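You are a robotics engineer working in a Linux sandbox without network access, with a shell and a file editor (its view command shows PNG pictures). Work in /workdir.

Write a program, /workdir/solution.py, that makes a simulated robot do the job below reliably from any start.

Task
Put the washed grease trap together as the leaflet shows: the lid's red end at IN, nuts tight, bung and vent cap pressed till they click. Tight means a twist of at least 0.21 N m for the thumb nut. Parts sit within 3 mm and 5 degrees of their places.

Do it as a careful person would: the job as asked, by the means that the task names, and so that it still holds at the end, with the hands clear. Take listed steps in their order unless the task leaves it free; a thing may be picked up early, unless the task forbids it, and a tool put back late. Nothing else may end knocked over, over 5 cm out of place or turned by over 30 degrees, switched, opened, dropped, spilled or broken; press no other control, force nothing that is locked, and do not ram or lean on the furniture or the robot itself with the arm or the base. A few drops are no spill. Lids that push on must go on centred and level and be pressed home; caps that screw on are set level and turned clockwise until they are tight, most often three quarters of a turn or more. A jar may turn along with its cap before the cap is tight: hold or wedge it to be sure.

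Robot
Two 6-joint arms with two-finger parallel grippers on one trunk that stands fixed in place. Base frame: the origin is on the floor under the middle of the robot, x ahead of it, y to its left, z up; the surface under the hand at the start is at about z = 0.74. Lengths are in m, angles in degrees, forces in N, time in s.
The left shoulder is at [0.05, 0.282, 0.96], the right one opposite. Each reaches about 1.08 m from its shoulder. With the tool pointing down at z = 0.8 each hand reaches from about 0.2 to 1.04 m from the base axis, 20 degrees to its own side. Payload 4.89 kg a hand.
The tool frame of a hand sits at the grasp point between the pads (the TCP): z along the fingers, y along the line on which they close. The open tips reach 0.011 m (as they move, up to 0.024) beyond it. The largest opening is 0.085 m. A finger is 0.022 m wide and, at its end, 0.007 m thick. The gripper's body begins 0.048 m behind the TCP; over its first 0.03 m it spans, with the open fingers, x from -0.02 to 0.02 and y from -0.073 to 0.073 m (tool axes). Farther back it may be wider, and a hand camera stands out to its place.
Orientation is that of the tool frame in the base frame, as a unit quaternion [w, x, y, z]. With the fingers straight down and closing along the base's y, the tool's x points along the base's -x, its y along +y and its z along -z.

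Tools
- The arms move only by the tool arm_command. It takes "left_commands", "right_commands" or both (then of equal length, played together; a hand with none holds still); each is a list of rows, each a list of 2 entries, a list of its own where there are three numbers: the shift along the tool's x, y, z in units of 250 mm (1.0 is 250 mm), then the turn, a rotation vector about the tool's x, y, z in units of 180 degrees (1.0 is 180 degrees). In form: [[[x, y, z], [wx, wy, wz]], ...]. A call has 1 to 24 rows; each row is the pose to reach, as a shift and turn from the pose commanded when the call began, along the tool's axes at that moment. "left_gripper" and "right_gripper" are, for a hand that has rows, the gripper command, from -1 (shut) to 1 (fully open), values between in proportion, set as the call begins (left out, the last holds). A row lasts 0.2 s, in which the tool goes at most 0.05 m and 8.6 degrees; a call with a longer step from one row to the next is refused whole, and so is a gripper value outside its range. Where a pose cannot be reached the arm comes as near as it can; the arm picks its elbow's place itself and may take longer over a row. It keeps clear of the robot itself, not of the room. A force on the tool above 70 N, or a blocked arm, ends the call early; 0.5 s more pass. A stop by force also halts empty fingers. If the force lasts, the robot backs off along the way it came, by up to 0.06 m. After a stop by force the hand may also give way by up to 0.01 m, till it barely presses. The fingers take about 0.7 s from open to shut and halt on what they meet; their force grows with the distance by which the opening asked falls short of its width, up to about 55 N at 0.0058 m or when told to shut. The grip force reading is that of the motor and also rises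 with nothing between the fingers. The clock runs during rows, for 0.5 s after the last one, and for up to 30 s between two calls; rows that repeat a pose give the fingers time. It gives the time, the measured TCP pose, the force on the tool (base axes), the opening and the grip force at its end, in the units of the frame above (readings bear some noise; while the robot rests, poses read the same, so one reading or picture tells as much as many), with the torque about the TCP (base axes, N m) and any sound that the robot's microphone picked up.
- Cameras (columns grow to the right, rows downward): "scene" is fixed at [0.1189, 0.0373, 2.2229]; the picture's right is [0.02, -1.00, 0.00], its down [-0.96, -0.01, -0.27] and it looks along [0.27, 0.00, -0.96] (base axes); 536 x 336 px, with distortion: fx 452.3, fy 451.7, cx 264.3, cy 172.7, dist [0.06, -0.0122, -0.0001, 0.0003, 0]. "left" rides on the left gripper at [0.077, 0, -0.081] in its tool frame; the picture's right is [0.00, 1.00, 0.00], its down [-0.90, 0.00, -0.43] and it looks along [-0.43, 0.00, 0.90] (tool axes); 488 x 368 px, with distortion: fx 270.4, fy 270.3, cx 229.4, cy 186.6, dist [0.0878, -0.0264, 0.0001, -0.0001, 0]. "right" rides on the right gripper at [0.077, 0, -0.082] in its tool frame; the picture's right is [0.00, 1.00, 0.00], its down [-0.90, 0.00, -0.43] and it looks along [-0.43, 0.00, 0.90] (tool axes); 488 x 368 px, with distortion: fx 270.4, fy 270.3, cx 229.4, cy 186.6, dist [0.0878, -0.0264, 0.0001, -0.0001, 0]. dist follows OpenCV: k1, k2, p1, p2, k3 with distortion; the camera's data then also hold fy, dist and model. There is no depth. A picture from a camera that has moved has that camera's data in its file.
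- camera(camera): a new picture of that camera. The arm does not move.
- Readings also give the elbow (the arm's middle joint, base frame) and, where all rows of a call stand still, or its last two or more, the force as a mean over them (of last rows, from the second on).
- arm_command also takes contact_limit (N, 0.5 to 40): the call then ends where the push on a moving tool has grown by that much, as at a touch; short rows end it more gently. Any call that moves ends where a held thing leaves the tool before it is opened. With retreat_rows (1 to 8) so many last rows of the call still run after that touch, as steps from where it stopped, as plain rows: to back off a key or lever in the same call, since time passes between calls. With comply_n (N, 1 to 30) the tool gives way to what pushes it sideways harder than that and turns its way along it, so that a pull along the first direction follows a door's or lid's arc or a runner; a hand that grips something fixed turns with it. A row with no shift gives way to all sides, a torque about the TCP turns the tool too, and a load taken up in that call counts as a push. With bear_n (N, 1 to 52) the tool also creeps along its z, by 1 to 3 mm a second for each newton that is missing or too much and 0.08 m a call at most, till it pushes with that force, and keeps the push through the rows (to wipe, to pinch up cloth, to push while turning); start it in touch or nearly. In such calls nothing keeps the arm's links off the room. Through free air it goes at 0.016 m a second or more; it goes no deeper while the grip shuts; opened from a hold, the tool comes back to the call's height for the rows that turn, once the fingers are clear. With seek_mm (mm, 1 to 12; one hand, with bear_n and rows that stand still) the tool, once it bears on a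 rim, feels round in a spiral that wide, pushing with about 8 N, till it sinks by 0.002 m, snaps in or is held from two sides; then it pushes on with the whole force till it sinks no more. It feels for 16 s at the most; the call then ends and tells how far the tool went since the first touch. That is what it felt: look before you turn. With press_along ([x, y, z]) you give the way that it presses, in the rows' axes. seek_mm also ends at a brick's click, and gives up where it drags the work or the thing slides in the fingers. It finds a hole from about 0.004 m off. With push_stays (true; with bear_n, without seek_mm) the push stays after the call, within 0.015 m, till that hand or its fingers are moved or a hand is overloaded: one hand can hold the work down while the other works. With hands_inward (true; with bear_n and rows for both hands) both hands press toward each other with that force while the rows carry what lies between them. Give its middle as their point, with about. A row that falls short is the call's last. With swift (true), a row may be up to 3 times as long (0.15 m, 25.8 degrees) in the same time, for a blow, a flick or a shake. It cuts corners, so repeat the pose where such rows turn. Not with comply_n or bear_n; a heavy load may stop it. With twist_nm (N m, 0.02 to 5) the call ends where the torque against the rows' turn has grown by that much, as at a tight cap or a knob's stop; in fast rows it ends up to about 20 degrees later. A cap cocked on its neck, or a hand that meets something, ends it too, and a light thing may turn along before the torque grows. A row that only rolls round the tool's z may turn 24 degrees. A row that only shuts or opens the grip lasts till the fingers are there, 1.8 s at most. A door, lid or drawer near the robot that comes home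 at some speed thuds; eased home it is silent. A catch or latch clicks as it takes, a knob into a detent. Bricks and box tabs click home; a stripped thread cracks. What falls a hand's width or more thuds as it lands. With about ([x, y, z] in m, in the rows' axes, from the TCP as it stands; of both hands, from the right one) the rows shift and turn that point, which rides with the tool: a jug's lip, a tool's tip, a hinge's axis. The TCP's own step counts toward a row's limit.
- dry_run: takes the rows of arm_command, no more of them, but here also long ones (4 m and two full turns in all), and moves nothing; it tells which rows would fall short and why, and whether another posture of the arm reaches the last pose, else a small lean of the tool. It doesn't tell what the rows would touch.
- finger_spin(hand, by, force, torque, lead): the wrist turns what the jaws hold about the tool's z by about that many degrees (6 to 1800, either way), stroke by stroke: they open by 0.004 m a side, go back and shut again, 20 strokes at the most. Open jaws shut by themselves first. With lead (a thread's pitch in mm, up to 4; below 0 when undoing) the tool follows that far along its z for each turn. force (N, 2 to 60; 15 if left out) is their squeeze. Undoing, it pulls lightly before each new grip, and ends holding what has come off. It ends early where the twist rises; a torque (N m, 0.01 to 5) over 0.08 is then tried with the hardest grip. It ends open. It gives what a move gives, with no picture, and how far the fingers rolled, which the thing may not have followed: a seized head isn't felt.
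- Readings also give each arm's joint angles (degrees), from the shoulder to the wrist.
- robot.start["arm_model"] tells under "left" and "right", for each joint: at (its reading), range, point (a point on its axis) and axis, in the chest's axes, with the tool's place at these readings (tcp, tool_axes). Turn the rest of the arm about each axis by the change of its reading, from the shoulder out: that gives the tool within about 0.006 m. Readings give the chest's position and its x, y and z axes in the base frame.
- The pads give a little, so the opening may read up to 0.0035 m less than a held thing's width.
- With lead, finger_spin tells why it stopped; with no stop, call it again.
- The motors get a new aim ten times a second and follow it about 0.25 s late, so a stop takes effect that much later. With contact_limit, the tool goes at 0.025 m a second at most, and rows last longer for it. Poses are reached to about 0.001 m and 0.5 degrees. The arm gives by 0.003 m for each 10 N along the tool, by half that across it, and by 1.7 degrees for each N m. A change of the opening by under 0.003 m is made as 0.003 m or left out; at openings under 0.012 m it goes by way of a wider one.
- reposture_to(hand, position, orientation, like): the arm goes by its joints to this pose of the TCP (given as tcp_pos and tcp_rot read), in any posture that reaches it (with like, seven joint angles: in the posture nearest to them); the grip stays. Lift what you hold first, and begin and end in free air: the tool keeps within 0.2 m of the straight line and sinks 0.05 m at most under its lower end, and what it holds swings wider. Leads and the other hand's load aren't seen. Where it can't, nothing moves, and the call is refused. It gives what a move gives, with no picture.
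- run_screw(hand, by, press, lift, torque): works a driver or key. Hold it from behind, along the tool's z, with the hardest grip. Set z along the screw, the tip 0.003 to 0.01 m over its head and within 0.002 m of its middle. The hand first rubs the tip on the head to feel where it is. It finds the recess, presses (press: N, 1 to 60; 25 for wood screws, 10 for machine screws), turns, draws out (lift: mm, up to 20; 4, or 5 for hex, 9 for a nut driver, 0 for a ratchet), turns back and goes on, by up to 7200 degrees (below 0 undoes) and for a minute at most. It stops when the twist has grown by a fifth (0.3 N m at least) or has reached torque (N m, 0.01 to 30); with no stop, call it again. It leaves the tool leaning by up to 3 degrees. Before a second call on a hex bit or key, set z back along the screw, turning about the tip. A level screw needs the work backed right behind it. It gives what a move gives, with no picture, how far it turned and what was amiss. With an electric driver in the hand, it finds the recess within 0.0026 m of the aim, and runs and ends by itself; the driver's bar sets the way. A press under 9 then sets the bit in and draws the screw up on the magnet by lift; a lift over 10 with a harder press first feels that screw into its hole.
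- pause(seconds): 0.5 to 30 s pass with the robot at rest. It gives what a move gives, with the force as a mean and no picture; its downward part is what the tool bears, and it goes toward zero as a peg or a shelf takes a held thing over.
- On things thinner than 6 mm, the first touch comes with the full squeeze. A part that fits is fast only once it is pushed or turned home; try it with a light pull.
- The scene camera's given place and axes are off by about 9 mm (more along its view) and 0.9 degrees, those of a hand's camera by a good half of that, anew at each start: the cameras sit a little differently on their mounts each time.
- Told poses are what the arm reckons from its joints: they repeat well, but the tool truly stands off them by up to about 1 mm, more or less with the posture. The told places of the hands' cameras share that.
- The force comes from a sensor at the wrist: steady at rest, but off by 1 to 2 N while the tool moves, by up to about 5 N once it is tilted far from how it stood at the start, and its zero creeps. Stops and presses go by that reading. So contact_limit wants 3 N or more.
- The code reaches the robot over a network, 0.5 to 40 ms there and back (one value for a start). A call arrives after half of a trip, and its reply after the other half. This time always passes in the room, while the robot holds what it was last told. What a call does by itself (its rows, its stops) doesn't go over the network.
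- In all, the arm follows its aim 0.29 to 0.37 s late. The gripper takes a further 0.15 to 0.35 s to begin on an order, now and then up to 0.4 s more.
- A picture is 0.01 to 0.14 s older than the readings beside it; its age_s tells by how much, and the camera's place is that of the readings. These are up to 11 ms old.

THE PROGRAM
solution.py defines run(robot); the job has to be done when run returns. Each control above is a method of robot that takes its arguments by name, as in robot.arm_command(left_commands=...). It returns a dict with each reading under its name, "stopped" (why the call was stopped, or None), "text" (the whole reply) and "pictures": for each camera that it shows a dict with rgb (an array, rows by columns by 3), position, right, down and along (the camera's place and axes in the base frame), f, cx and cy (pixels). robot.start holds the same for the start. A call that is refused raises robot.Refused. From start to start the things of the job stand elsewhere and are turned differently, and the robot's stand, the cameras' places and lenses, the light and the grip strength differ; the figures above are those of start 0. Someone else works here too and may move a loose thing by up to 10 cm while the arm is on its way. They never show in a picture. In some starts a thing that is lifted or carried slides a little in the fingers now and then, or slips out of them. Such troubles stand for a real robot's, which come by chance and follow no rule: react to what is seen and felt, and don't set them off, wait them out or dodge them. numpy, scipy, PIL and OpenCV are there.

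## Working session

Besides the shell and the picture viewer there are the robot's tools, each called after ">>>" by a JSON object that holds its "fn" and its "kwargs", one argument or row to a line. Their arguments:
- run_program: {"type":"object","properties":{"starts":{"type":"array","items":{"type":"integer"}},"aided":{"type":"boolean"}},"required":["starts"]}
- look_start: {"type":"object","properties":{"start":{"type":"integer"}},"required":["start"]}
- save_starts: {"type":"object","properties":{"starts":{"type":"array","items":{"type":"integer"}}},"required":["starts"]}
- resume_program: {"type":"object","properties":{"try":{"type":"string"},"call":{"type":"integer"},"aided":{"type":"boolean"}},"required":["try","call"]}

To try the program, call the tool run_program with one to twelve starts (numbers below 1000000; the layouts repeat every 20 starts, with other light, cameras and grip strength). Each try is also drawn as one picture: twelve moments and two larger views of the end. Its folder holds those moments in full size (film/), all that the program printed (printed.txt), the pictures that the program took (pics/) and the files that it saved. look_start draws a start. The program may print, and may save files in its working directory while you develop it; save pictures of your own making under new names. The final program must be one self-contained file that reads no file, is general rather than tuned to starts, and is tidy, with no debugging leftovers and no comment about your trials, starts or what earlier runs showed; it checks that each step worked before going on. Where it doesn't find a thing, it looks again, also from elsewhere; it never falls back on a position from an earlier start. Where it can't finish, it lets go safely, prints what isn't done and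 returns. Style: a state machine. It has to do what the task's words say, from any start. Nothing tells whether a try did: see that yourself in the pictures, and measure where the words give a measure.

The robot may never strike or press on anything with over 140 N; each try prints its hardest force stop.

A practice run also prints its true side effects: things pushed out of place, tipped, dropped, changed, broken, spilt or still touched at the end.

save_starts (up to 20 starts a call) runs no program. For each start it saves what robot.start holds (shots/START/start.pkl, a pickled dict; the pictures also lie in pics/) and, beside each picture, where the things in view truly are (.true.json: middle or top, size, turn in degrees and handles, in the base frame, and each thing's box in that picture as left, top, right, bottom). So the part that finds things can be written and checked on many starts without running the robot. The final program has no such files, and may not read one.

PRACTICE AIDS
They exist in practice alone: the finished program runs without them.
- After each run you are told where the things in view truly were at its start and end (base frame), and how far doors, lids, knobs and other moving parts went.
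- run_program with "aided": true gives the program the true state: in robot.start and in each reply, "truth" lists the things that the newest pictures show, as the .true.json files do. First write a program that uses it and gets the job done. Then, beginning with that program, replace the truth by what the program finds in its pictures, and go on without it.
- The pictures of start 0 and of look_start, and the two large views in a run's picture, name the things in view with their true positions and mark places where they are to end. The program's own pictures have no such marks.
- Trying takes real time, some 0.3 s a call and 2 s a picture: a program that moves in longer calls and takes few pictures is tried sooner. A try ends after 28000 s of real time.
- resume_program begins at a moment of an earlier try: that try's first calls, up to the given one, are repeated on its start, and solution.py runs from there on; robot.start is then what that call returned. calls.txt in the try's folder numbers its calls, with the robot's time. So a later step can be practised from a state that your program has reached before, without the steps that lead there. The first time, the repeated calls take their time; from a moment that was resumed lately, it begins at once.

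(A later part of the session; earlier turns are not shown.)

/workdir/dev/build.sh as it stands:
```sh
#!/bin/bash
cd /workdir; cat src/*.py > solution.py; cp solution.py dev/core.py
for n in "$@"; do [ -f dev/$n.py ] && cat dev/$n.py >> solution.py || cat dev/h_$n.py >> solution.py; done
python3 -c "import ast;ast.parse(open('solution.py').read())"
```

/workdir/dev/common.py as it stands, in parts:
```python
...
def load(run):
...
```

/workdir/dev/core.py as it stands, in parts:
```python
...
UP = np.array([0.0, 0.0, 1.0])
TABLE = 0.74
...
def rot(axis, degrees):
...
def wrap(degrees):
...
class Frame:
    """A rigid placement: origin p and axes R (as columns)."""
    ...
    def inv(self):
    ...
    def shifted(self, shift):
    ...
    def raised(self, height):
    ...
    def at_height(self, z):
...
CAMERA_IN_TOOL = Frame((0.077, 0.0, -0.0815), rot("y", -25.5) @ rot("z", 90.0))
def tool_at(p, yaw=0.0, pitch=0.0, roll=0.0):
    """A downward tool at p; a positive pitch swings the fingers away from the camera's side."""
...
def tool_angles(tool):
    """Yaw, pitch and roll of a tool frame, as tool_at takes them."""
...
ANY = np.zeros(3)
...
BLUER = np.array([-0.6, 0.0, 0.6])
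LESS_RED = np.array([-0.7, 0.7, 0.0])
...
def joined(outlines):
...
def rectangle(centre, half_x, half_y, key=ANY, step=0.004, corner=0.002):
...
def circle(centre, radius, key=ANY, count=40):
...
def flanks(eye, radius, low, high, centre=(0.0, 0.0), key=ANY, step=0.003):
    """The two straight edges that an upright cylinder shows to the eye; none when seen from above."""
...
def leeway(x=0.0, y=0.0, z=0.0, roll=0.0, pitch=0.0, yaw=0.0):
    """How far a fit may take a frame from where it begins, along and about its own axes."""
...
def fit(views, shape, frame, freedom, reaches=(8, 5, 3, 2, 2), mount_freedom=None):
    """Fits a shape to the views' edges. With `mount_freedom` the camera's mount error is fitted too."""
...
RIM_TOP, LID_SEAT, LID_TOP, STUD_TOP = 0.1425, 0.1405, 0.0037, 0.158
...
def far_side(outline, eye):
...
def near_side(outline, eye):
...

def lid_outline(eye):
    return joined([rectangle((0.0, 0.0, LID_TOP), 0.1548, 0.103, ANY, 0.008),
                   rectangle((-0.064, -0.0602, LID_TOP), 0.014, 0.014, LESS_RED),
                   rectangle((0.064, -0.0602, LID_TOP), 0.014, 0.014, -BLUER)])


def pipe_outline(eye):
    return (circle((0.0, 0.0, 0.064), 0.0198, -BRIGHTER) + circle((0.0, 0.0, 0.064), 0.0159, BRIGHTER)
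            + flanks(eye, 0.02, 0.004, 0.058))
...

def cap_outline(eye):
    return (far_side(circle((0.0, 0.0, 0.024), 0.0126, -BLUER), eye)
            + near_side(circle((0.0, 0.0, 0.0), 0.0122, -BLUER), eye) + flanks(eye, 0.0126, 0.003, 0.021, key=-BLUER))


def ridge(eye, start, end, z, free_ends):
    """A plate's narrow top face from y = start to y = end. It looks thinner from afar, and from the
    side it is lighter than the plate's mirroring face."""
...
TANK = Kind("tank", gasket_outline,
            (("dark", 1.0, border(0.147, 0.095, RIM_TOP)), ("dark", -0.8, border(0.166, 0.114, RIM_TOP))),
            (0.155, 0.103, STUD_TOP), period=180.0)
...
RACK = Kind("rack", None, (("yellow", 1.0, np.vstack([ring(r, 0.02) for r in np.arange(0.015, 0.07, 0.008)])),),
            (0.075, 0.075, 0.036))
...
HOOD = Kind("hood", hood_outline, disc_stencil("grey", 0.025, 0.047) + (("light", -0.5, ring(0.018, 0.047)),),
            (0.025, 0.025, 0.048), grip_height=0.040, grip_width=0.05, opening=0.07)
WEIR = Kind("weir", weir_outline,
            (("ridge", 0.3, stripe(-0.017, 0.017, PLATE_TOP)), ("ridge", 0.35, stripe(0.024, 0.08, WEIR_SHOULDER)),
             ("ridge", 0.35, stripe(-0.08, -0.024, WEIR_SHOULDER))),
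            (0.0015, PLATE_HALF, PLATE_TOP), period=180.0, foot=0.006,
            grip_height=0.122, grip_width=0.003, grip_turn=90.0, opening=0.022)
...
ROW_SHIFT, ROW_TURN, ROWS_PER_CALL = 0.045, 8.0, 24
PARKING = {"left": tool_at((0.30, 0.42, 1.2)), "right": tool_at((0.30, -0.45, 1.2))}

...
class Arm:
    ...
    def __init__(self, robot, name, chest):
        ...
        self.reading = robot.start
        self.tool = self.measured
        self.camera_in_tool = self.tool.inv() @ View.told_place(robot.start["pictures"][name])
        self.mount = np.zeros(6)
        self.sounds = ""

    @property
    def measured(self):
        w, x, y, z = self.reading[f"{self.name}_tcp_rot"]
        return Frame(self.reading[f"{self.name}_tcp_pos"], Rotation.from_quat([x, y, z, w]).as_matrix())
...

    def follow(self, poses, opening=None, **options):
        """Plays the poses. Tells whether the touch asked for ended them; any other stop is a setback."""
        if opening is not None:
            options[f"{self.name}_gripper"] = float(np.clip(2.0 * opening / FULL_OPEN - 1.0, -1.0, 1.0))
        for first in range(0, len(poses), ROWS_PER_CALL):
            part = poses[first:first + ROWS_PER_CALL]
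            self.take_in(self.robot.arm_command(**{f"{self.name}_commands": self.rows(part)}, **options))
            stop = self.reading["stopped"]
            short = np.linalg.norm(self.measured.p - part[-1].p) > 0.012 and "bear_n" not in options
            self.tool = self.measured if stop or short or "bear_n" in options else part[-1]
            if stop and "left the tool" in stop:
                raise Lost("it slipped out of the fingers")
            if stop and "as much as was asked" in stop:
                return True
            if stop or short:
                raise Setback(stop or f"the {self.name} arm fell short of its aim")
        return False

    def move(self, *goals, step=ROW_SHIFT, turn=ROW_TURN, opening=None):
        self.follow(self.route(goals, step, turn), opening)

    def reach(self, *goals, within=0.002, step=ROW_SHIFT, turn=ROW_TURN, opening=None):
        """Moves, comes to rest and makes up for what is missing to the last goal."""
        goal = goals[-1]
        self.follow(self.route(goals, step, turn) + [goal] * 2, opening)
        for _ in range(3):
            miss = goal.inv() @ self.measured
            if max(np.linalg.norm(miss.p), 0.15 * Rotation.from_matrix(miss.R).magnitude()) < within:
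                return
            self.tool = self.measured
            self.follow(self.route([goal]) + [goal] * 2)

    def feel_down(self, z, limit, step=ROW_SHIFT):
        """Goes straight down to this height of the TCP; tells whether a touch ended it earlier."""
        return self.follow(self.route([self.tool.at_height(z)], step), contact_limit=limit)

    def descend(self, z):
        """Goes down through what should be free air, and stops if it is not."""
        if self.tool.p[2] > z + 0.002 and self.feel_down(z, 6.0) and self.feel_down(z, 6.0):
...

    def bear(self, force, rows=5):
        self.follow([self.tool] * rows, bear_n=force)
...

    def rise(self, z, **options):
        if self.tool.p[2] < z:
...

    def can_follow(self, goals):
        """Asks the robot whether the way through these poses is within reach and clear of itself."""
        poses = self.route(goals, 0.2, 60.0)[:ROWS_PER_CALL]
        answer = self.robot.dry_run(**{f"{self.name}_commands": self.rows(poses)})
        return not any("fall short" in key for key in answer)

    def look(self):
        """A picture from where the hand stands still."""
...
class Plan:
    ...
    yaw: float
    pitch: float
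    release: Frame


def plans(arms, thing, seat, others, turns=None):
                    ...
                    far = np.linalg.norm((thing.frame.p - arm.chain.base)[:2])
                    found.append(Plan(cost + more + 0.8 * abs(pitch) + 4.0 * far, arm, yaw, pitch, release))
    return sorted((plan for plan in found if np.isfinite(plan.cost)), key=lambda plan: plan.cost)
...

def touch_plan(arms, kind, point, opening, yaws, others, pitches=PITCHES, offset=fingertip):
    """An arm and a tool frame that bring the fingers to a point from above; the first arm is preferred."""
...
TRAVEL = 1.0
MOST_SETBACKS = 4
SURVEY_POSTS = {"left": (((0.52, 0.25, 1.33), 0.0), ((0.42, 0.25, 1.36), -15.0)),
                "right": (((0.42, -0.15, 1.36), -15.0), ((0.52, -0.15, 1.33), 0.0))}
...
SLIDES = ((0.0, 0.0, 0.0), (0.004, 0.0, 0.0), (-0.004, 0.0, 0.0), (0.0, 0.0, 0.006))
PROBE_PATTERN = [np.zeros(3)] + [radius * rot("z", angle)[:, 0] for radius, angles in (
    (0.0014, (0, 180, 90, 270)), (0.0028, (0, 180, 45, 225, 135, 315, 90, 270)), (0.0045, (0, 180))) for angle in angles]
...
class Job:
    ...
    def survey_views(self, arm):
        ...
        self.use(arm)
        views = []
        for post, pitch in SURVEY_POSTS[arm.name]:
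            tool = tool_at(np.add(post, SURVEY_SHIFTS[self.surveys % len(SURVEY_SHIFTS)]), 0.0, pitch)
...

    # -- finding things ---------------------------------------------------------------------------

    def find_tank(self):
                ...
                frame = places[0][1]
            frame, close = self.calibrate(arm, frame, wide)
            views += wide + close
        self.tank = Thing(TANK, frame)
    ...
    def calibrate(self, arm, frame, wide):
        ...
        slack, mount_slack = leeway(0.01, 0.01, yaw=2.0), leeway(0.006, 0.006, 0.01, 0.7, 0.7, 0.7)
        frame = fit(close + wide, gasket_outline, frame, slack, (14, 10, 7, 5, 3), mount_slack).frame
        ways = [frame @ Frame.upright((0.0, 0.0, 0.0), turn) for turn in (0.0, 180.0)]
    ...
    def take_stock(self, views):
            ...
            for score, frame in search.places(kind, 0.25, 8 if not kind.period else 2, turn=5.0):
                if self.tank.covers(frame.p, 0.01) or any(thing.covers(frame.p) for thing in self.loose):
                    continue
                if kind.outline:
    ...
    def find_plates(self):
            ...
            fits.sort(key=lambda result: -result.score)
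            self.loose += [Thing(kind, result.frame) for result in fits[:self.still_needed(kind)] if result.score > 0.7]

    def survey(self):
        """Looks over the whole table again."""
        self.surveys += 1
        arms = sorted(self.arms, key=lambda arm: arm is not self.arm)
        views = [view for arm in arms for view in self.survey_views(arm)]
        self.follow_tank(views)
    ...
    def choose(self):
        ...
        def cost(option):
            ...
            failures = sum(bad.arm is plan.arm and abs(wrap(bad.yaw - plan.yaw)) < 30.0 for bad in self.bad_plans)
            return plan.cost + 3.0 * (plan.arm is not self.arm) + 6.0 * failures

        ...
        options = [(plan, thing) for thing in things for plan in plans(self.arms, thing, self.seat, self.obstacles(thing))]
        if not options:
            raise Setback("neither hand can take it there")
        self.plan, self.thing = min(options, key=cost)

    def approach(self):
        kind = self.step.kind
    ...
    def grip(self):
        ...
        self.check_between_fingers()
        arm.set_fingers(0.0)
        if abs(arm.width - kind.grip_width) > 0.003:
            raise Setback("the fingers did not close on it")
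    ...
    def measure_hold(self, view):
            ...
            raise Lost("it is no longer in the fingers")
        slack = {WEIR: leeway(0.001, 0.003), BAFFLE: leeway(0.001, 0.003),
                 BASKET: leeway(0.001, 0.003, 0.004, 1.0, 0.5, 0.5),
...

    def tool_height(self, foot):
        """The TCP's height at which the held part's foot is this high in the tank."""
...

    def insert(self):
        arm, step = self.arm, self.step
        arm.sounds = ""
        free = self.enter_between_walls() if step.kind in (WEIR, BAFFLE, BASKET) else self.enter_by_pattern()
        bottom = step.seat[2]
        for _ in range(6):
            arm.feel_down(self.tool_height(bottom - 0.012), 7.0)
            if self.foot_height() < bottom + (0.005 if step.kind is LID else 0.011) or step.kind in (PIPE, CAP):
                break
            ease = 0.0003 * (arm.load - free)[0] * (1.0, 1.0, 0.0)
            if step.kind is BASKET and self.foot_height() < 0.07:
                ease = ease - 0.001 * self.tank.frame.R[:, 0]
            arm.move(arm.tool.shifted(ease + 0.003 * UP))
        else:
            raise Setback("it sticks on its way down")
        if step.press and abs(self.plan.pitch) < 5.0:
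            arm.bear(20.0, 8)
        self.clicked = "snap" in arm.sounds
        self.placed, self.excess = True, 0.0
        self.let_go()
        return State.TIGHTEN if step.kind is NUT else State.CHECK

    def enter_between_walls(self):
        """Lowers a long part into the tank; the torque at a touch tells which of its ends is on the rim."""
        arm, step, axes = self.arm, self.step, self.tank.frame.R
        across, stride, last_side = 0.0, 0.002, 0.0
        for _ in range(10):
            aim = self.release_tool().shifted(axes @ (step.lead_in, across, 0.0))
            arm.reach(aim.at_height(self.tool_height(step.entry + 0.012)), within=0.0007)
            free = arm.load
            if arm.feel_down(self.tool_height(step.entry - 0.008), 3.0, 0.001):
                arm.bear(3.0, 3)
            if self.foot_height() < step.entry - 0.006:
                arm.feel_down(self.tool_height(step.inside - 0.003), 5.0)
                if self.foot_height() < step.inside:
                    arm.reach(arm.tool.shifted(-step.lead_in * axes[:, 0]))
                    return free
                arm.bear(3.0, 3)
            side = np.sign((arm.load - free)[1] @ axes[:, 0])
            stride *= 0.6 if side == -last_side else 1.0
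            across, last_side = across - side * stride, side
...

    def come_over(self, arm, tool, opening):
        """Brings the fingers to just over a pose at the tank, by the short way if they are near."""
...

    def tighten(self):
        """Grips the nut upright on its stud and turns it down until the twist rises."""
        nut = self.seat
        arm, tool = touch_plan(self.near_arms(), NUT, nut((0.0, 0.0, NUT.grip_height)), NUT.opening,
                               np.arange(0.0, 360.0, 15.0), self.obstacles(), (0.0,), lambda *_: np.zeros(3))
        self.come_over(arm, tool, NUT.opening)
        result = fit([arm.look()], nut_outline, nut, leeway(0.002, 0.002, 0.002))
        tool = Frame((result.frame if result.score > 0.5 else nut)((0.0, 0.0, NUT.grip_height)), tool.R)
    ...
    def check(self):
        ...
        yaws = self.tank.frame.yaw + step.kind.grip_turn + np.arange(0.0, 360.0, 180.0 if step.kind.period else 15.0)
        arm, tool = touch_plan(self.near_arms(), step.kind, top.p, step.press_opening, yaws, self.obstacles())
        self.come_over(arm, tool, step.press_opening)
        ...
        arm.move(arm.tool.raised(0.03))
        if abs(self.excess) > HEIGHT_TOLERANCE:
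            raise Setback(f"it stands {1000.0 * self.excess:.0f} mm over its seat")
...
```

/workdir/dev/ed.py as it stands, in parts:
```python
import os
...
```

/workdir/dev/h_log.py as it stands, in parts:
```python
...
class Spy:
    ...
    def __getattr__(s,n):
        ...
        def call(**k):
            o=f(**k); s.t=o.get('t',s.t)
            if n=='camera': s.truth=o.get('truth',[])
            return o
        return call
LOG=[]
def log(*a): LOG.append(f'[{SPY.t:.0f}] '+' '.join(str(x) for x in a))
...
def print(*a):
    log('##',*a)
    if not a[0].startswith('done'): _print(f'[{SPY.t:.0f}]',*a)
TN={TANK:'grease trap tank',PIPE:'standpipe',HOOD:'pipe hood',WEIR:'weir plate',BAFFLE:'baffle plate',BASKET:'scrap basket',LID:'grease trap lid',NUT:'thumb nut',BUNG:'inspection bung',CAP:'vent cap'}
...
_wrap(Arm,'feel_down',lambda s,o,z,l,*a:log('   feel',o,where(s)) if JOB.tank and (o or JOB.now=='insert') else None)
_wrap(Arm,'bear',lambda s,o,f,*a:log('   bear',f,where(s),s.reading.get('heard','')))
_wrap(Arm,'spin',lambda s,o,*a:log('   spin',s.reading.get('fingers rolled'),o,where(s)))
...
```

```bash
cd /workdir/dev && cat > /tmp/e1.py <<'E'
from ed import *
# ---- arm
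sub(A,'''PARKING = {"left": tool_at((0.30, 0.42, 1.2))''','''STIFFNESS = 3300.0
PARKING = {"left": tool_at((0.24, 0.52, 1.22))''')
sub(A,'''        self.sounds = ""

    @property
    def measured''','''        self.sounds = ""
        self.holding = False

    @property
    def measured''')
between(A,'    def follow(self','    def move(self','''    def follow(self, poses, opening=None, **options):
        """Plays the poses, and tells whether the touch asked for ended them.

        An arm that lags, or that only loses touch with what its finger tips pressed, goes on once.
        """
        if opening is not None:
            options[f"{self.name}_gripper"] = float(np.clip(2.0 * opening / FULL_OPEN - 1.0, -1.0, 1.0))
            self.holding = False
        resumed = False
        while poses:
            part, poses = poses[:ROWS_PER_CALL], poses[ROWS_PER_CALL:]
            self.take_in(self.robot.arm_command(**{f"{self.name}_commands": self.rows(part)}, **options))
            stop = self.reading["stopped"] or ""
            misses = [np.linalg.norm(self.measured.p - pose.p) for pose in part]
            if not stop and misses[-1] < 0.012 + np.linalg.norm(self.load[0]) / STIFFNESS:
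                self.tool = part[-1]
                continue
            self.tool = self.measured
            if "as much as was asked" in stop:
                return True
            if "left the tool" in stop and self.holding:
                raise Lost("it slipped out of the fingers")
            if resumed or stop and "left the tool" not in stop:
                raise Setback(stop or f"the {self.name} arm fell short of its aim")
            nearest = int(np.argmin(misses))
            poses, resumed = self.route([part[nearest]]) + part[nearest + 1:] + poses, True
        return False

''')
between(A,'        for _ in range(3):\n            miss = goal','    def feel_down','''        for _ in range(3):
            if self.distance_to(goal) < within:
                return
            self.tool = self.measured
            self.follow(self.route([goal]) + [goal] * 2)
        if self.distance_to(goal) > 0.006:
            raise Setback(f"the {self.name} arm can't hold the pose")

    def distance_to(self, goal):
        miss = goal.inv() @ self.measured
        return max(np.linalg.norm(miss.p), 0.15 * Rotation.from_matrix(miss.R).magnitude())

''')
between(A,'    def bear(self','    def rise(self','''    def press(self, force, free, lowest):
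        """Pushes down by short steps until the load is `force` over `free`, a catch snaps or the TCP is low enough."""
        for _ in range(30):
            missing = force - (self.load - free)[0, 2]
            if missing < 0.5 or self.measured.p[2] < lowest or "snap" in self.sounds:
                return
            self.follow([self.tool.raised(-np.clip(missing / STIFFNESS, 0.0004, 0.003))] * 2)

    def back_off(self, gap):
        """Takes the push off what the hand bears on, and rises this far over it."""
        self.move(self.tool.at_height(self.measured.p[2] + gap), step=0.02)

    def set_fingers(self, opening):
        self.follow([self.tool], opening)

    def grasp(self):
        self.set_fingers(0.0)
        self.holding = True

''')
sub(A,'''        self.tool = self.measured
        return self.reading["stopped"]''','''        self.tool, self.holding = self.measured, False
        return self.reading["stopped"]''')
between(A,'    def can_follow','    def look(self','''    def can_follow(self, goals):
        """Asks the robot whether the way through these poses is within reach and clear of itself."""
        poses = self.route(goals, 0.2, 60.0)[:ROWS_PER_CALL]
        answer = self.robot.dry_run(**{f"{self.name}_commands": self.rows(poses)})
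        return not any("fall short" in key for key in answer)

''')
# ---- parts
between(K,'def lid_outline','def pipe_outline','''def lid_outline(eye):
    return joined([rectangle((0.0, 0.0, LID_TOP), 0.1548, 0.103, ANY, 0.008),
                   circle((-0.1, 0.0, LID_TOP), 0.0186, count=20),
                   rectangle((-0.0654, -0.0602, LID_TOP), 0.0172, 0.014, LESS_RED),
                   rectangle((0.0654, -0.0602, LID_TOP), 0.0172, 0.014, -BLUER)])


''')
between(K,'def cap_outline','def ridge','''def cap_outline(eye):
    return joined([far_side(circle((0.0, 0.0, 0.0222), 0.0128, -BLUER), eye),
                   near_side(circle((0.0, 0.0, 0.0), 0.0125, -BLUER), eye),
                   flanks(eye, 0.0127, 0.003, 0.019, key=-BLUER)])


''')
# ---- plan
sub(P,'''    pitch: float
    release: Frame
''','''    pitch: float
    release: Frame              # the part's frame at its seat
    way: list                   # the tool's poses where it takes the part and where it lets go
''')
sub(P,'''found.append(Plan(cost + more + 0.8 * abs(pitch) + 4.0 * far, arm, yaw, pitch, release))''',
'''way = [grip_on(thing, yaw, pitch), release @ held.inv()]
                    found.append(Plan(cost + more + 0.8 * abs(pitch) + 4.0 * far, arm, yaw, pitch, release, way))''')
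s=open(P).read(); i=s.index('def touch_plan'); 
open(P,'w').write(s[:i]+'''def touches(arms, kind, point, opening, yaws, others, pitches=PITCHES, offset=fingertip):
    """Arms and tool frames that bring the fingers to a point from above, the easiest first."""
    options = []
    for pitch in pitches:
        if any(cost < 0.8 * abs(pitch) for cost, _, _ in options):
            break
        for rank, arm in enumerate(arms):
            tools = [tool_at(point, yaw, pitch) @ Frame(-offset(pitch, opening)) for yaw in yaws]
            costs = [strain(arm, kind, tool, opening, others) + 0.8 * abs(pitch) + 10.0 * rank for tool in tools]
            options += [(costs[k], arm, tools[k]) for k in np.argsort(costs)[:2] if np.isfinite(costs[k])]
    return [(arm, tool) for _, arm, tool in sorted(options, key=lambda option: option[0])]


''')
# ---- job
between(J,'SURVEY_POSTS = ','PROBE_PATTERN','''SURVEY_POSTS = {"left": (((-0.09, 0.1, 0.59), 0.0), ((-0.19, 0.1, 0.62), -15.0)),
                "right": (((-0.19, -0.32, 0.62), -15.0), ((-0.09, -0.32, 0.59), 0.0))}
SURVEY_SHIFTS = ((0.0, 0.0, 0.0), (-0.02, 0.1, 0.0), (-0.02, -0.1, 0.0), (0.1, 0.0, -0.03))
SLIDES = (0.0, 0.005, 0.01, 0.015)
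HEADROOM = 0.02
''')
between(J,'        views = []\n        for post, pitch','    # -- finding','''        middle = self.tank.frame.p if self.tank else np.array([0.61, 0.16, TABLE])
        views = []
        for post, pitch in SURVEY_POSTS[arm.name]:
            camera = middle + post + SURVEY_SHIFTS[self.surveys % len(SURVEY_SHIFTS)]
            camera[0] = np.clip(camera[0], 0.27, 0.6)
            views.append(self.look_from(tool_at(camera, 0.0, pitch) @ Frame(-CAMERA_IN_TOOL.p)))
        return views

    def can_do(self, arm, tools, height):
        """Whether this arm can come down to each of the tool frames in turn, with the other one parked."""
        self.use(arm)
        way = [arm.tool.at_height(max(arm.tool.p[2], TRAVEL))]
        for tool in tools:
            way += [tool.at_height(height), tool, tool.at_height(height)]
        return arm.can_follow(way[:-1])

''')
sub(J,'''            frame, close = self.calibrate(arm, frame, wide)
''','''            frame, close = self.calibrate(arm, frame, wide)
''')
sub(J,'(14, 10, 7, 5, 3), mount_slack','(30, 22, 16, 11, 7, 5, 3), mount_slack')
sub(J,'''                if self.tank.covers(frame.p, 0.01) or any(thing.covers(frame.p) for thing in self.loose):
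                    continue''','''                if any(thing.covers(frame.p, 0.01 * (thing.kind in (TANK, RACK))) for thing in [self.tank] + self.loose):
                    continue''')
sub(J,'''result.score > 0.7]
''','''result.score > 0.7]
        plates = [thing.frame.p[:2] for thing in self.loose if thing.kind in (WEIR, BAFFLE)]
        if len(plates) == 3:
            rack.frame.p[:2] = np.mean(plates, axis=0)
''')
between(J,'        if not options:\n            raise Setback("neither hand can take it there")','    def approach','''        for plan, thing in sorted(options, key=cost)[:10]:
            if self.can_do(plan.arm, plan.way, carry_height(thing.kind)):
                self.plan, self.thing = plan, thing
                return
        raise Setback("neither hand can take it there")

''')
sub(J,'6.0 * failures','10.0 * failures')
sub(J,'''        arm.set_fingers(0.0)
        if abs(arm.width - kind.grip_width)''','''        arm.grasp()
        if abs(arm.width - kind.grip_width)''')
between(J,'        slack = {WEIR','    def tool_height','''        plate = kind in (WEIR, BAFFLE)
        slack = {BASKET: leeway(0.001, 0.003, 0.004, 1.0, 0.5, 0.5), LID: leeway(0.003, 0.001, 0.004, 0.5, 1.0, 0.5)
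                 }.get(kind, leeway(0.001, 0.003) if plate else leeway(0.002, 0.001, 0.004))
        fits = {slide: fit([view], kind.outline, (view.tool @ self.held).raised(-slide), slack, (9, 6, 4, 3, 2))
                for slide in ((0.0,) if plate else SLIDES)}
        result = fits[max(fits, key=lambda slide: fits[slide].score - 6.0 * slide)]
        if result.score > 0.5:
            self.held = view.tool.inv() @ result.frame

''')
between(J,'    def insert(self)','    def come_over','''    def insert(self):
        arm, step = self.arm, self.step
        arm.sounds = ""
        free = self.enter_between_walls() if step.kind in (WEIR, BAFFLE, BASKET) else self.enter_by_pattern()
        bottom = step.seat[2]
        for _ in range(6):
            arm.feel_down(self.tool_height(bottom - 0.012), 7.0)
            if self.foot_height() < bottom + SEATED.get(step.kind, 1.0):
                break
            ease = 0.0003 * (arm.load - free)[0] * (1.0, 1.0, 0.0)
            if step.kind is BASKET and self.foot_height() < 0.07:
                ease = ease - 0.001 * self.tank.frame.R[:, 0]
            arm.move(arm.tool.shifted(ease + 0.003 * UP))
        else:
            raise Setback("it sticks on its way down")
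        if step.press and abs(self.plan.pitch) < 5.0:
            arm.press(20.0, free, self.tool_height(bottom - 0.003))
            arm.back_off(0.0)
        self.clicked = "snap" in arm.sounds
        self.placed, self.excess = True, 0.0
        self.let_go()
        return State.TIGHTEN if step.kind is NUT else State.CHECK

    def hold_over_entry(self, shift, gap, measure):
        """Holds the part `gap` over the rim that it has to pass, and gives the load that the hand then feels."""
        height = self.tool_height(self.step.entry + gap)
        if measure:
            self.arm.descend(height)
            self.arm.reach(self.release_tool().shifted(shift).at_height(height))
            self.measure_hold(self.arm.look())
            height = self.tool_height(self.step.entry + gap)
        self.arm.reach(self.release_tool().shifted(shift).at_height(height), within=0.0007)
        return self.arm.load

    def enter_between_walls(self):
        """Lowers a long part into the tank; the torque at a touch tells which of its ends is on the rim."""
        arm, step, axes = self.arm, self.step, self.tank.frame.R
        across, stride, last_side = 0.0, 0.002, 0.0
        for attempt in range(10):
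            free = self.hold_over_entry(axes @ (step.lead_in, across, 0.0), HEADROOM, attempt == 0)
            if arm.feel_down(self.tool_height(step.entry - 0.008), 3.0, 0.002):
                arm.press(3.0, free, self.tool_height(step.entry - 0.008))
            if self.foot_height() < step.entry - 0.006:
                arm.feel_down(self.tool_height(step.inside - 0.003), 5.0)
                if self.foot_height() < step.inside:
                    arm.reach(arm.tool.shifted(-step.lead_in * axes[:, 0]))
                    return free
                arm.press(3.0, free, self.tool_height(step.inside))
            side = np.sign((arm.load - free)[1] @ axes[:, 0])
            stride *= 0.6 if side == -last_side else 1.0
            across, last_side = across - side * stride, side
            arm.back_off(0.005)
        raise Setback("it does not go in")

    def enter_by_pattern(self):
        """Lowers a part onto its stub, studs or hole, and tries places around the aim if it does not drop in."""
        arm, step = self.arm, self.step
        for attempt, shift in enumerate(PROBE_PATTERN):
            shift = rot("z", tool_angles(arm.tool)[0]) @ shift
            free = self.hold_over_entry(shift, HEADROOM if attempt < 2 else 0.008, attempt in (0, 1, 5))
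            if arm.feel_down(self.tool_height(step.inside - 0.003), 4.0, 0.002):
                arm.press(6.0, free, self.tool_height(step.inside))
            if self.foot_height() < step.inside:
                return free
            arm.back_off(0.005)
        raise Setback("it does not go in")

    def let_go(self):
        self.arm.set_fingers(self.step.kind.release_opening)
        self.held = None
        self.arm.back_off(0.04)

''')
between(J,'    def come_over','    def tighten','''    def come_over(self, point, opening, yaws, **options):
        """Brings the fingers of the working hand, if it can, to just over a point; gives the tool frame that meets it."""
        working = self.arm
        for arm, tool in touches(self.near_arms(), self.step.kind, point, opening, yaws, self.obstacles(), **options):
            hover = tool.raised(0.035)
            if self.can_do(arm, [tool], TRAVEL):
                if arm is working and np.linalg.norm((arm.tool.p - tool.p)[:2]) < 0.03 \\
                        and abs(wrap(tool_angles(arm.tool)[0] - tool_angles(tool)[0])) < 20.0:
                    arm.rise(hover.p[2])
                    arm.reach(hover, opening=opening)
                else:
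                    self.travel(hover, opening=opening)
                return tool
        raise Setback("neither hand can come down on it")

    def near_arms(self):
        return sorted(self.arms, key=lambda arm: arm is not self.arm)

''')
between(J,'        arm, tool = touch_plan(self.near_arms(), NUT','        result = fit([arm.look()], nut_outline','''        tool = self.come_over(nut((0.0, 0.0, NUT.grip_height)), NUT.opening, np.arange(0.0, 360.0, 15.0),
                              pitches=(0.0,), offset=lambda *_: np.zeros(3))
        arm = self.arm
''')
between(J,'        arm, tool = touch_plan(self.near_arms(), step.kind','        if abs(self.excess)','''        tool = self.come_over(top.p, step.press_opening, yaws)
        arm = self.arm
        free, arm.sounds = arm.load, ""
        if not arm.feel_down(tool.p[2] - 0.006, 4.0):
            raise Lost(f"the {step.kind.name} is not at its seat")
        arm.press(step.press if step.press and not self.clicked else 4.0, free, tool.p[2] - 0.006)
        self.clicked = self.clicked or "snap" in arm.sounds
        self.excess = arm.measured.p[2] - tool.p[2]
        arm.back_off(0.03)
''')
sub(J,'''        arms = sorted(self.arms, key=lambda arm: arm is not self.arm)
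        views = [view for arm in arms for''','''        views = [view for arm in self.near_arms() for''')
sub(J,'HEADROOM = 0.02\n','HEADROOM = 0.02\nSEATED = {HOOD: 0.012, WEIR: 0.018, BAFFLE: 0.018, BASKET: 0.012, LID: 0.005}\n')
# ---- log
sub(L,"_wrap(Arm,'bear',lambda s,o,f,*a:log('   bear',f,where(s),s.reading.get('heard','')))","_wrap(Arm,'press',lambda s,o,f,*a:log('   press',f,where(s),s.sounds.strip()))\n_wrap(Arm,'can_follow',lambda s,o,g:None if o else log('   dry run refuses',s.name,SPY.dry))")
sub(L,"            if n=='camera': s.truth=o.get('truth',[])","            if n=='camera': s.truth=o.get('truth',[])\n            if n=='dry_run': s.dry=o['text'][:200]\n            if o.get('stopped') and 'as much as' not in o['stopped'] and n!='finger_spin': log('   STOP',o['stopped'][:150],o.get('heard',''))\n            elif 'thud' in str(o.get('heard','')) or 'crack' in str(o.get('heard','')): log('   HEARD',o['heard'])")
sub(L,"    if not a[0].startswith('done'): _print(f'[{SPY.t:.0f}]',*a)","    if not a[0].startswith(('done','not done')): _print(f'[{SPY.t:.0f}]',*a)")
E
python3 /tmp/e1.py && cd .. && dev/build.sh log && cat dev/t9.py | head -40
```

```text
Traceback (most recent call last):
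  File "/tmp/e1.py", line 1, in <module>
    from ed import *
ModuleNotFoundError: No module named 'ed'
```

```bash
cd /workdir/dev && PYTHONPATH=. python3 /tmp/e1.py && cd .. && dev/build.sh log && cat dev/t9.py | head -40; python3 -m pyflakes dev/core.py 2>&1 | head
```

```text
from common import *
import json,time
TN={'grease trap tank':TANK,'baffle holder':RACK,'standpipe':PIPE,'pipe hood':HOOD,'weir plate':WEIR,'baffle plate':BAFFLE,'scrap basket':BASKET,'grease trap lid':LID,'thumb nut':NUT,'inspection bung':BUNG,'vent cap':CAP}
class Rb: pass
def truth_of(s):
    th=[];seen=[]
    for c in('scene','left','right'):
        j=json.load(open(f'../shots/{s}/pics/000_{c}.true.json')); j=j if isinstance(j,list) else j['things']
        for t in j:
            if t['name'] in TN and t['centre'] not in seen: seen.append(t['centre']); k=TN[t['name']]; th.append(Thing(k,Frame.upright(t['centre'][:2]+[TABLE+k.foot],t['yaw'])))
    return th
def job_of(s):
    r=Rb(); r.start=pickle.load(open(f'../shots/{s}/start.pkl','rb')); J=Job(r); th=truth_of(s)
    J.tank=[t for t in th if t.kind is TANK][0]; J.loose=[t for t in th if t.kind is not TANK]; return J
if __name__=='__main__':
  for s in map(int,sys.argv[1:]):
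    J=job_of(s); o=[]; t0=time.time()
    while J.todo:
        st=J.step; k=st.kind; e=k.name[-4:]+':'
        try:
            if not any(t.kind is k for t in J.loose): e+='?'
            else:
                J.choose(); pl=J.plan; J.loose.remove(J.thing); J.arm=pl.arm; e+=f"{pl.arm.name[0]}{int(pl.pitch) or ''}({pl.cost:.0f})"
            if k is NUT:
                a,t=touch_plan(J.near_arms(),NUT,J.seat((0,0,NUT.grip_height)),NUT.opening,np.arange(0.,360,15),J.obstacles(),(0.,),lambda *_:np.zeros(3))
                if a is not J.arm: e+='*'
            yaws=J.tank.frame.yaw+k.grip_turn+np.arange(0.,360,180. if k.period else 15.)
            a,t=touch_plan(J.near_arms(),k,J.seat.at_height(TABLE+st.top).p,st.press_opening,yaws,J.obstacles())
            if a is not J.arm or abs(tool_angles(t)[1])>1: e+=f'[{a.name[0]}{tool_angles(t)[1]:.0f}]'
        except Setback as x: e+='FAIL '+str(x)[:25]
        o.append(e); J.todo.pop(0)
    print(s,' '.join(o),f'{time.time()-t0:.0f}s',flush=True)
python3.13: No module named pyflakes
```

```bash
cd /workdir/dev && cat > /tmp/e2.py <<'E'
from ed import *
between(J,'''        height = self.tool_height(self.step.entry + gap)
        if measure:''','    def enter_between_walls','''        def aim():
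            return self.release_tool().shifted(shift).at_height(self.tool_height(self.step.entry + gap))

        if measure:
            self.arm.reach(aim().at_height(max(aim().p[2], self.arm.tool.p[2])))
            self.arm.descend(aim().p[2])
            self.measure_hold(self.arm.look())
        self.arm.reach(aim(), within=0.0007)
        return self.arm.load

''')
sub(J,'MOST_SETBACKS = 4','MOST_SETBACKS = 5')
E
PYTHONPATH=. python3 /tmp/e2.py && cd .. && dev/build.sh log
```

```text
(no output)
```

>>> {"fn": "run_program", "kwargs": {
  "starts": [321,329],
  "aided": true
}}

```text
start 321: the program ran to its end; ended at 1550 s after 581 calls; force stops 0; side effects: none; picture: runs/013_start321/film.png
truly, at the start (base frame, m): grease trap tank middle [0.57, 0.189, 0.819], turned -83.0 degrees; baffle plate middle [0.596, -0.213, 0.811], turned -96.0 degrees; weir plate middle [0.6, -0.172, 0.811], turned -96.0 degrees; baffle plate middle [0.592, -0.253, 0.811], turned -96.0 degrees; scrap basket middle [0.617, -0.062, 0.787], turned -103.0 degrees; standpipe middle [0.37, -0.221, 0.772], turned 21.0 degrees; pipe hood middle [0.46, -0.081, 0.764], turned -140.0 degrees; grease trap lid middle [0.485, 0.529, 0.764], turned -5.0 degrees; thumb nut middle [0.383, 0.366, 0.748], turned -16.0 degrees; thumb nut middle [0.395, 0.313, 0.748], turned 1.0 degrees; thumb nut middle [0.414, 0.202, 0.748], turned 89.0 degrees; thumb nut middle [0.322, 0.2, 0.748], turned -57.0 degrees; inspection bung middle [0.39, 0.062, 0.75], turned 80.0 degrees; vent cap middle [0.388, -0.109, 0.752], turned 30.0 degrees; baffle holder middle [0.596, -0.211, 0.758], turned -96.0 degrees; bearing ring middle [0.475, -0.33, 0.744], turned -90.0 degrees
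truly, at the end (base frame, m): grease trap tank middle [0.568, 0.189, 0.819], turned -83.0 degrees; grease trap lid middle [0.568, 0.19, 0.905], turned -83.0 degrees; thumb nut middle [0.461, 0.286, 0.893], turned 6.0 degrees; thumb nut middle [0.647, 0.311, 0.893], turned 25.0 degrees; thumb nut middle [0.49, 0.068, 0.893], turned 50.0 degrees; thumb nut middle [0.676, 0.092, 0.893], turned -85.0 degrees; inspection bung middle [0.555, 0.289, 0.889], turned 57.0 degrees; vent cap middle [0.58, 0.091, 0.898], turned 37.0 degrees
[1550] the grease trap is put together

start 329: the program ran to its end; ended at 1661 s after 654 calls; force stops 0; side effects: none; picture: runs/013_start329/film.png
truly, at the start (base frame, m): grease trap tank middle [0.741, 0.149, 0.819], turned 179.0 degrees; baffle plate middle [0.829, -0.26, 0.811], turned -105.0 degrees; weir plate middle [0.84, -0.22, 0.811], turned -105.0 degrees; baffle plate middle [0.819, -0.299, 0.811], turned -105.0 degrees; scrap basket middle [0.794, -0.068, 0.787], turned 1.0 degrees; standpipe middle [0.478, -0.094, 0.772], turned 59.0 degrees; pipe hood middle [0.622, -0.111, 0.764], turned 166.0 degrees; grease trap lid middle [0.662, 0.449, 0.764], turned 73.0 degrees; thumb nut middle [0.467, 0.27, 0.748], turned -98.0 degrees; thumb nut middle [0.497, 0.216, 0.748], turned -28.0 degrees; thumb nut middle [0.521, 0.164, 0.748], turned 90.0 degrees; thumb nut middle [0.517, 0.096, 0.748], turned -67.0 degrees; inspection bung middle [0.51, 0.01, 0.75], turned 89.0 degrees; vent cap middle [0.705, -0.036, 0.752], turned 56.0 degrees; knurled nut middle [0.545, -0.38, 0.749], turned 90.0 degrees; bearing ring middle [0.625, -0.38, 0.744], turned -90.0 degrees
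truly, at the end (base frame, m): grease trap tank middle [0.74, 0.15, 0.819], turned 179.0 degrees; grease trap lid middle [0.739, 0.15, 0.905], turned 179.0 degrees; thumb nut middle [0.629, 0.057, 0.893], turned -135.0 degrees; thumb nut middle [0.631, 0.245, 0.893], turned -35.0 degrees; thumb nut middle [0.849, 0.054, 0.893], turned 68.0 degrees; thumb nut middle [0.851, 0.242, 0.893], turned -85.0 degrees; inspection bung middle [0.839, 0.149, 0.889], turned 103.0 degrees; vent cap middle [0.639, 0.152, 0.898], turned 70.0 degrees
[357] baffle in the slot towards IN: the baffle is not where it was
[1298] thumb nut 4 tight: the left arm fell short of its aim
[1661] the grease trap is put together
```

```bash
cd /workdir; python3 dev/lg.py 013_start321 40 560 | cut -c1-130; echo; python3 dev/lg.py 013_start321 1380 1600 | cut -c1-130
```

```text
51 stock [('lid', 485, 530), ('baske', 615, -62), ('rack', 596, -214), ('bung', 390, 61), ('hood', 460, -82), ('stand', 370, -221)
51 approach standpipe on the outlet stub
51 plan right yaw 15 pitch 0.0 cost 5
61 fit pipe 0.99/116 d=[-0.1 0.2 0] 0.0 err [0.1 -0.3 0]
66 fit pipe 0.68/116 d=[0.2 -0.2 0] 0.0 err [-0.1 -0.5 0]
76 fit pipe 0.79/69 d=[0 0 -0.2] 0.0 err [0.4 -0.1 -0.5]
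76 fit gasket 0.96/108 d=[0.4 0 0] -0.0 err [0.6 0.2 0] 0.4
83 feel False [95.5 0 133.6] F=[1.1 -1.4 -0.4] T=[19.2 15.6 0]
83 fit pipe 0.84/69 d=[0.2 0 -0.2] 0.0 err [0.3 -0.3 -0.1]
88 feel False [95.4 -0.5 109.4] F=[0.4 -1.8 1.2] T=[15.7 20.1 -1]
89 feel True [95 0 107] F=[-0.8 0.3 -4] T=[18.9 28.8 0]
106 press 20.0 [94.9 0.2 92.4] F=[0.6 -2.9 19.4] T=[-23.2 8.1 0]
115 feel True [95.3 0.2 121.6] F=[0.7 -0.8 0.6] T=[9.1 7.9 1]
127 press 50.0 [95.4 0.8 121.3] F=[7.2 -7.9 49.8] T=[-38.4 7 1]
129 STOP stopped in row 3 (right hand): the held thing left the tool; the commanded pose is now the measured one
130 approach hood on the standpipe
130 plan right yaw 30 pitch 0.0 cost 5
142 fit hood 0.62/64 d=[0.5 0.4 0] 0.0 err [-0.1 -0.4 0]
147 fit hood 0.70/64 d=[0 0.1 0] 0.0 err [-0.2 -0.4 0]
156 fit hood 0.81/38 d=[0.9 -0.1 -0.4] 0.0 err [0.7 -0.3 -0.3]
156 fit gasket 0.92/80 d=[0.1 0.4 0] -0.1 err [0.7 -0.1 0] 0.3
162 feel False [96.2 0.1 158.2] F=[0.3 0 -0.5] T=[-0.6 3.1 -1]
162 fit hood 0.88/38 d=[-0.2 0.1 0.1] 0.0 err [0.1 -0.9 0.2]
171 feel False [95.9 0.1 122.3] F=[1.3 -0.4 -0.3] T=[6.1 16.4 -1]
173 feel True [95.7 0.1 98.4] F=[0.2 0.1 0.2] T=[5.3 2.3 1]
188 feel True [94.8 -0.5 130.1] F=[2 -0.3 0.9] T=[4.4 26.7 0]
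190 press 4.0 [94.8 -0.5 130] F=[2.2 -1 4.9] T=[1.9 22.9 -2]
191 approach weir in the middle slot
191 plan right yaw 354 pitch 0.0 cost 6
200 fit weir 0.94/100 d=[0.3 0.1 0] 0.1 err [-0.8 0.8 0] 0.0
206 fit weir 0.72/100 d=[-0.8 0 0] -0.3 err [-0.8 0 0] -0.2
214 fit weir 0.94/34 d=[-0.4 -0.1 0] 0.0 err [-0.8 -0.2 0] 0.3
214 fit gasket 0.97/151 d=[-0.6 -0.1 0] 0.2 err [-0.1 -0.1 0] 0.5
217 feel False [-1.3 -2 284] F=[1.5 -1.3 -1.5] T=[19 21.7 0]
217 fit weir 0.88/34 d=[0 0 0] 0.0 err [-0.3 -0.3 -0.1] -0.3
226 feel False [-1.1 -0.6 257.9] F=[1.9 -1 -1.7] T=[13.5 25.5 0]
228 feel False [-1.3 -1.2 229.9] F=[1.6 -0.7 -1.9] T=[11.3 1.5 6]
234 feel True [-0.9 -1.1 126.5] F=[1.1 -0.3 2.4] T=[-23.3 -8 7]
241 feel True [-1.5 0.3 157.8] F=[1.1 -0.9 1] T=[11 14.7 -1]
245 press 4.0 [-1.6 0.2 157.7] F=[1.5 -1.4 4.3] T=[16.6 19 0]
246 approach baffle in the slot towards OUT
246 plan right yaw 354 pitch 0.0 cost 8
255 fit baffle 0.89/94 d=[-0.1 0 0] -0.1 err [-0.2 -2 0] -0.1 tilt 2
260 fit baffle 0.82/68 d=[0 0.4 0] 0.1 err [0.2 -2 0] -0.1 tilt 2
269 fit baffle 0.81/30 d=[-1.9 0.1 0] 0.0 err [-0.3 -1 0] -0.5 tilt 1
269 fit gasket 0.92/141 d=[0.1 0 0] -0.0 err [0 -0.2 0] 0.5
271 feel False [44.7 -0.2 283.8] F=[0.6 -0.6 -1.7] T=[9.2 8.9 1]
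271 fit baffle 0.85/30 d=[0 0 0] 0.0 err [0.1 -1.4 -0.6] -0.5 tilt 1
279 feel False [43.7 1.4 255.7] F=[1.2 0.1 -2.5] T=[-1.7 17.4 -1]
281 feel False [44.6 0.6 228.4] F=[2.3 -0.3 -2.9] T=[0.8 -9.2 -11]
287 feel True [44.4 1.7 125.1] F=[2.4 -0.9 -1.9] T=[8.9 -1.2 -11]
295 feel True [44.3 -0.3 157.9] F=[1.3 -0.1 -0.1] T=[6.6 19.3 1]
297 press 4.0 [44.3 -0.4 157.8] F=[1.7 -0.7 4.2] T=[0.5 19.1 1]
298 approach baffle in the slot towards IN
298 plan right yaw 354 pitch 0.0 cost 5
307 fit baffle 0.93/94 d=[0.8 0 0] 0.0 err [-0.2 -0.3 0] 0.0
313 fit baffle 0.61/68 d=[-0.4 -0.2 0] -0.4 err [-0.4 -0.7 0] -0.4
322 fit baffle 0.76/30 d=[-1.2 -0.1 0] 0.0 err [0 -0.8 -0.5] -0.5
322 fit gasket 0.98/135 d=[-0.3 -0.1 0] -0.0 err [0.1 0.1 0] 0.5
324 feel False [-45.1 -0.4 285.8] F=[0.8 -0.2 -3.4] T=[3.6 11.6 -2]
324 fit baffle 0.73/30 d=[0 0 0] 0.0 err [-0.8 -1.4 0.1] -0.5
330 feel False [-46.1 0.8 256.6] F=[1.1 -0.1 -2.2] T=[2 14.9 0]
332 feel False [-45.7 0.4 229.3] F=[1.6 0.3 -1.8] T=[-3.6 3.5 -8]
339 feel True [-45.7 0.2 126.3] F=[1.1 -1 -2.4] T=[17.3 -6.3 -7]
346 feel True [-45.8 -0.8 157.8] F=[0.8 0.4 0] T=[-0.5 11.2 -1]
349 press 4.0 [-45.8 -0.8 157.7] F=[0.7 -0.2 4.1] T=[-4.2 6.6 -1]
350 approach basket on its ledges
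356 plan left yaw 346 pitch 0.0 cost 11
366 fit basket 0.93/114 d=[0.6 -1.3 0] 0.7 err [0.4 0.3 -0.5] -0.4
375 fit basket 0.68/95 d=[0.3 -0.3 0] 0.3 err [0 0.6 -0.5] -0.2
384 fit basket 0.92/61 d=[0.1 -1 -0.3] 0.1 err [-0.5 0.6 0.5] -0.2
384 fit gasket 1.00/45 d=[-0.7 -0.7 0] -0.3 err [0.8 0.8 0] 0.2
387 feel False [-94.8 0.1 257.1] F=[0.3 -0.3 -2.5] T=[5.6 4.3 2]
387 fit basket 0.90/61 d=[0 0 -0.1] 0.0 err [-0.2 0.6 0.7] 0.3 tilt 1
393 feel False [-95.5 -0.4 228.6] F=[0 0 -2.3] T=[1.2 1.9 3]
395 feel False [-95.6 0.1 201.4] F=[-0.3 -0.4 -2.1] T=[4.6 -3.6 2]
400 feel True [-99.4 0.2 134.7] F=[0 0.7 -1] T=[4.2 -6.6 3]
407 feel True [-99.7 0 158.8] F=[0.1 0.4 0.8] T=[-0.1 -1 2]
410 press 4.0 [-99.8 -0.2 158.8] F=[-0.3 -1.1 5.2] T=[-2 0.3 2]
411 approach lid with its red end at IN
411 plan left yaw -5 pitch 0.0 cost 7
416 fit gasket 0.96/121 d=[-0.1 0.3 0] 0.1 err [0.9 -0.5 0] 0.3
427 fit lid 0.94/101 d=[0 -0.4 0] 0.1 err [-0.3 0.5 -0.5] -0.1
433 fit lid 0.90/59 d=[0.1 -0.1 0] 0.1 err [-0.5 0.4 -0.5] -0.0
446 fit lid 0.78/62 d=[0.1 0.5 0.2] 0.0 err [0.3 0.2 -0.5] -0.3
452 feel False [-0.2 0.9 224.8] F=[-0.2 -0.2 -5.3] T=[3 -0.4 1]
452 fit lid 0.78/62 d=[-0.1 0 -0.1] -0.0 err [0.6 0.5 -0.5] -0.3
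459 feel False [0.2 -0.9 194] F=[-0.5 0.4 -5.9] T=[-3.7 -5.6 2]
460 feel True [0.2 -0.7 187.1] F=[0.5 -1 -3.7] T=[-3 -7.7 -5]
467 feel True [0.5 -0.2 213.6] F=[0.3 -0.4 0.8] T=[1.6 4.8 0]
472 press 4.0 [0.5 -0.2 213.6] F=[-0.2 -0.9 4.7] T=[-1.3 5.2 2]
473 approach thumb nut 1 tight
473 plan left yaw 345 pitch 0.0 cost 4
489 fit nut 0.68/56 d=[0.6 0.2 0] 0.0 err [-0.3 0.5 0]
494 fit nut 0.95/56 d=[0.1 -0.1 0] 0.0 err [-0.4 0.4 0]
503 fit nut 0.98/41 d=[0.5 0.3 0.1] 0.0 err [0.3 0.2 0.5]
503 fit lid 1.00/44 d=[-0.5 -0.3 0] -0.2 err [0.1 0.3 0] 0.1
506 feel False [109.9 93.1 206.1] F=[-0.3 0.1 0] T=[-2.5 -3.7 2]
506 fit nut 0.98/41 d=[-0.5 0.1 0.7] 0.0 err [0.4 0.9 -1.3]
512 feel True [110.2 94 178.6] F=[-0.4 -0.9 -2] T=[24.7 -12.1 1]
512 press 6.0 [110.2 94 178.6] F=[-0.4 -0.9 -2] T=[24.7 -12.1 1]
513 feel True [110.2 94 178.6] F=[-0.2 -0.6 -0.3] T=[21.3 -6.7 3]
517 fit nut 0.80/56 d=[0.4 0.5 0.5] 0.0 err [0.6 0.2 -0.5]

1402 spin 226.0 the twist at the wrist rose to the torque asked for [111 -93.2 175.2] F=[0.9 -1.2 -0.6] T=[17.7 12.9 2]
1413 feel True [109.8 -94.1 184.9] F=[0.2 -1.8 0.8] T=[23.8 5.1 0]
1416 press 4.0 [109.8 -94.1 184.9] F=[-0.6 -2 4.7] T=[19 6.7 0]
1418 approach bung clicked in
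1418 plan left yaw 330 pitch 0.0 cost 10
1430 fit bung 0.95/40 d=[-0.7 1.3 0] 0.0 err [0.8 0.3 -0.5]
1436 fit bung 0.72/40 d=[-0.3 0.3 0] 0.0 err [1.2 0.4 -0.5]
1445 fit bung 0.94/31 d=[1.8 0.2 -1.9] 0.0 err [-0.1 0.2 2.2]
1445 fit lid 0.86/125 d=[-0.1 -1.2 0] -0.0 err [0.7 -0.4 0] 0.1
1449 feel False [-102.3 -0.6 197] F=[0.5 -1.4 -0.2] T=[18.2 8.8 3]
1449 fit bung 0.99/30 d=[-0.9 0.2 0.8] 0.0 err [0.1 0.7 0.5]
1458 feel False [-100.6 -0.7 171.1] F=[0.6 -0.6 -0.8] T=[27.2 7.7 1]
1458 feel True [-100.6 -0.8 170.4] F=[0.6 -1.2 -0.1] T=[26.4 1.7 1]
1465 press 20.0 [-101 -0.2 170] F=[0.5 -2.8 20.3] T=[11.5 -4.5 1]
1478 feel True [-100.2 0.6 184.5] F=[-0.2 -1.4 0.9] T=[20.8 -2.6 2]
1484 press 50.0 [-99.9 0.5 183.1] F=[-0.2 -6.5 33.2] T=[-7.3 6 3] snap
1485 approach vent cap clicked on
1485 plan left yaw 315 pitch 0.0 cost 7
1498 fit cap 0.92/50 d=[-1.1 0.5 0] 0.0 err [0.4 -0.1 -0.5]
1504 fit cap 0.75/50 d=[-0.1 0.2 0] 0.0 err [0.6 0 -0.5]
1512 fit cap 0.97/26 d=[2.6 0.2 -3.1] 0.0 err [-1.8 0.4 3]
1512 fit lid 0.77/69 d=[0.2 1.1 0] -0.3 err [-0.1 0.5 0] -0.2
1516 feel False [98.2 -0.8 212.7] F=[0.5 -1.1 -1] T=[14.7 5.3 1]
1516 fit cap 0.98/26 d=[-0.2 0 0] 0.0 err [-1.4 0.1 2.6]
1525 feel True [99.7 -0.4 187.2] F=[0.6 -1 -1.2] T=[27 -1.2 2]
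1525 press 6.0 [99.7 -0.4 187.2] F=[0.6 -1 -1.2] T=[27 -1.2 2]
1526 feel True [99.9 -0.4 175.5] F=[1.3 -1.9 0.6] T=[27 14.9 2]
1531 press 20.0 [99.8 -0.3 175.2] F=[0.8 -2.1 19.1] T=[20.2 17.7 3]
1539 feel True [98.7 -0.6 195.3] F=[0.6 -1.9 0.1] T=[23.5 11.3 2]
1544 press 50.0 [99.1 -0.5 193.7] F=[-3.3 -7.5 30.3] T=[5.7 22.5 2] snap
1545 withdraw
1550 ## the grease trap is put together
```

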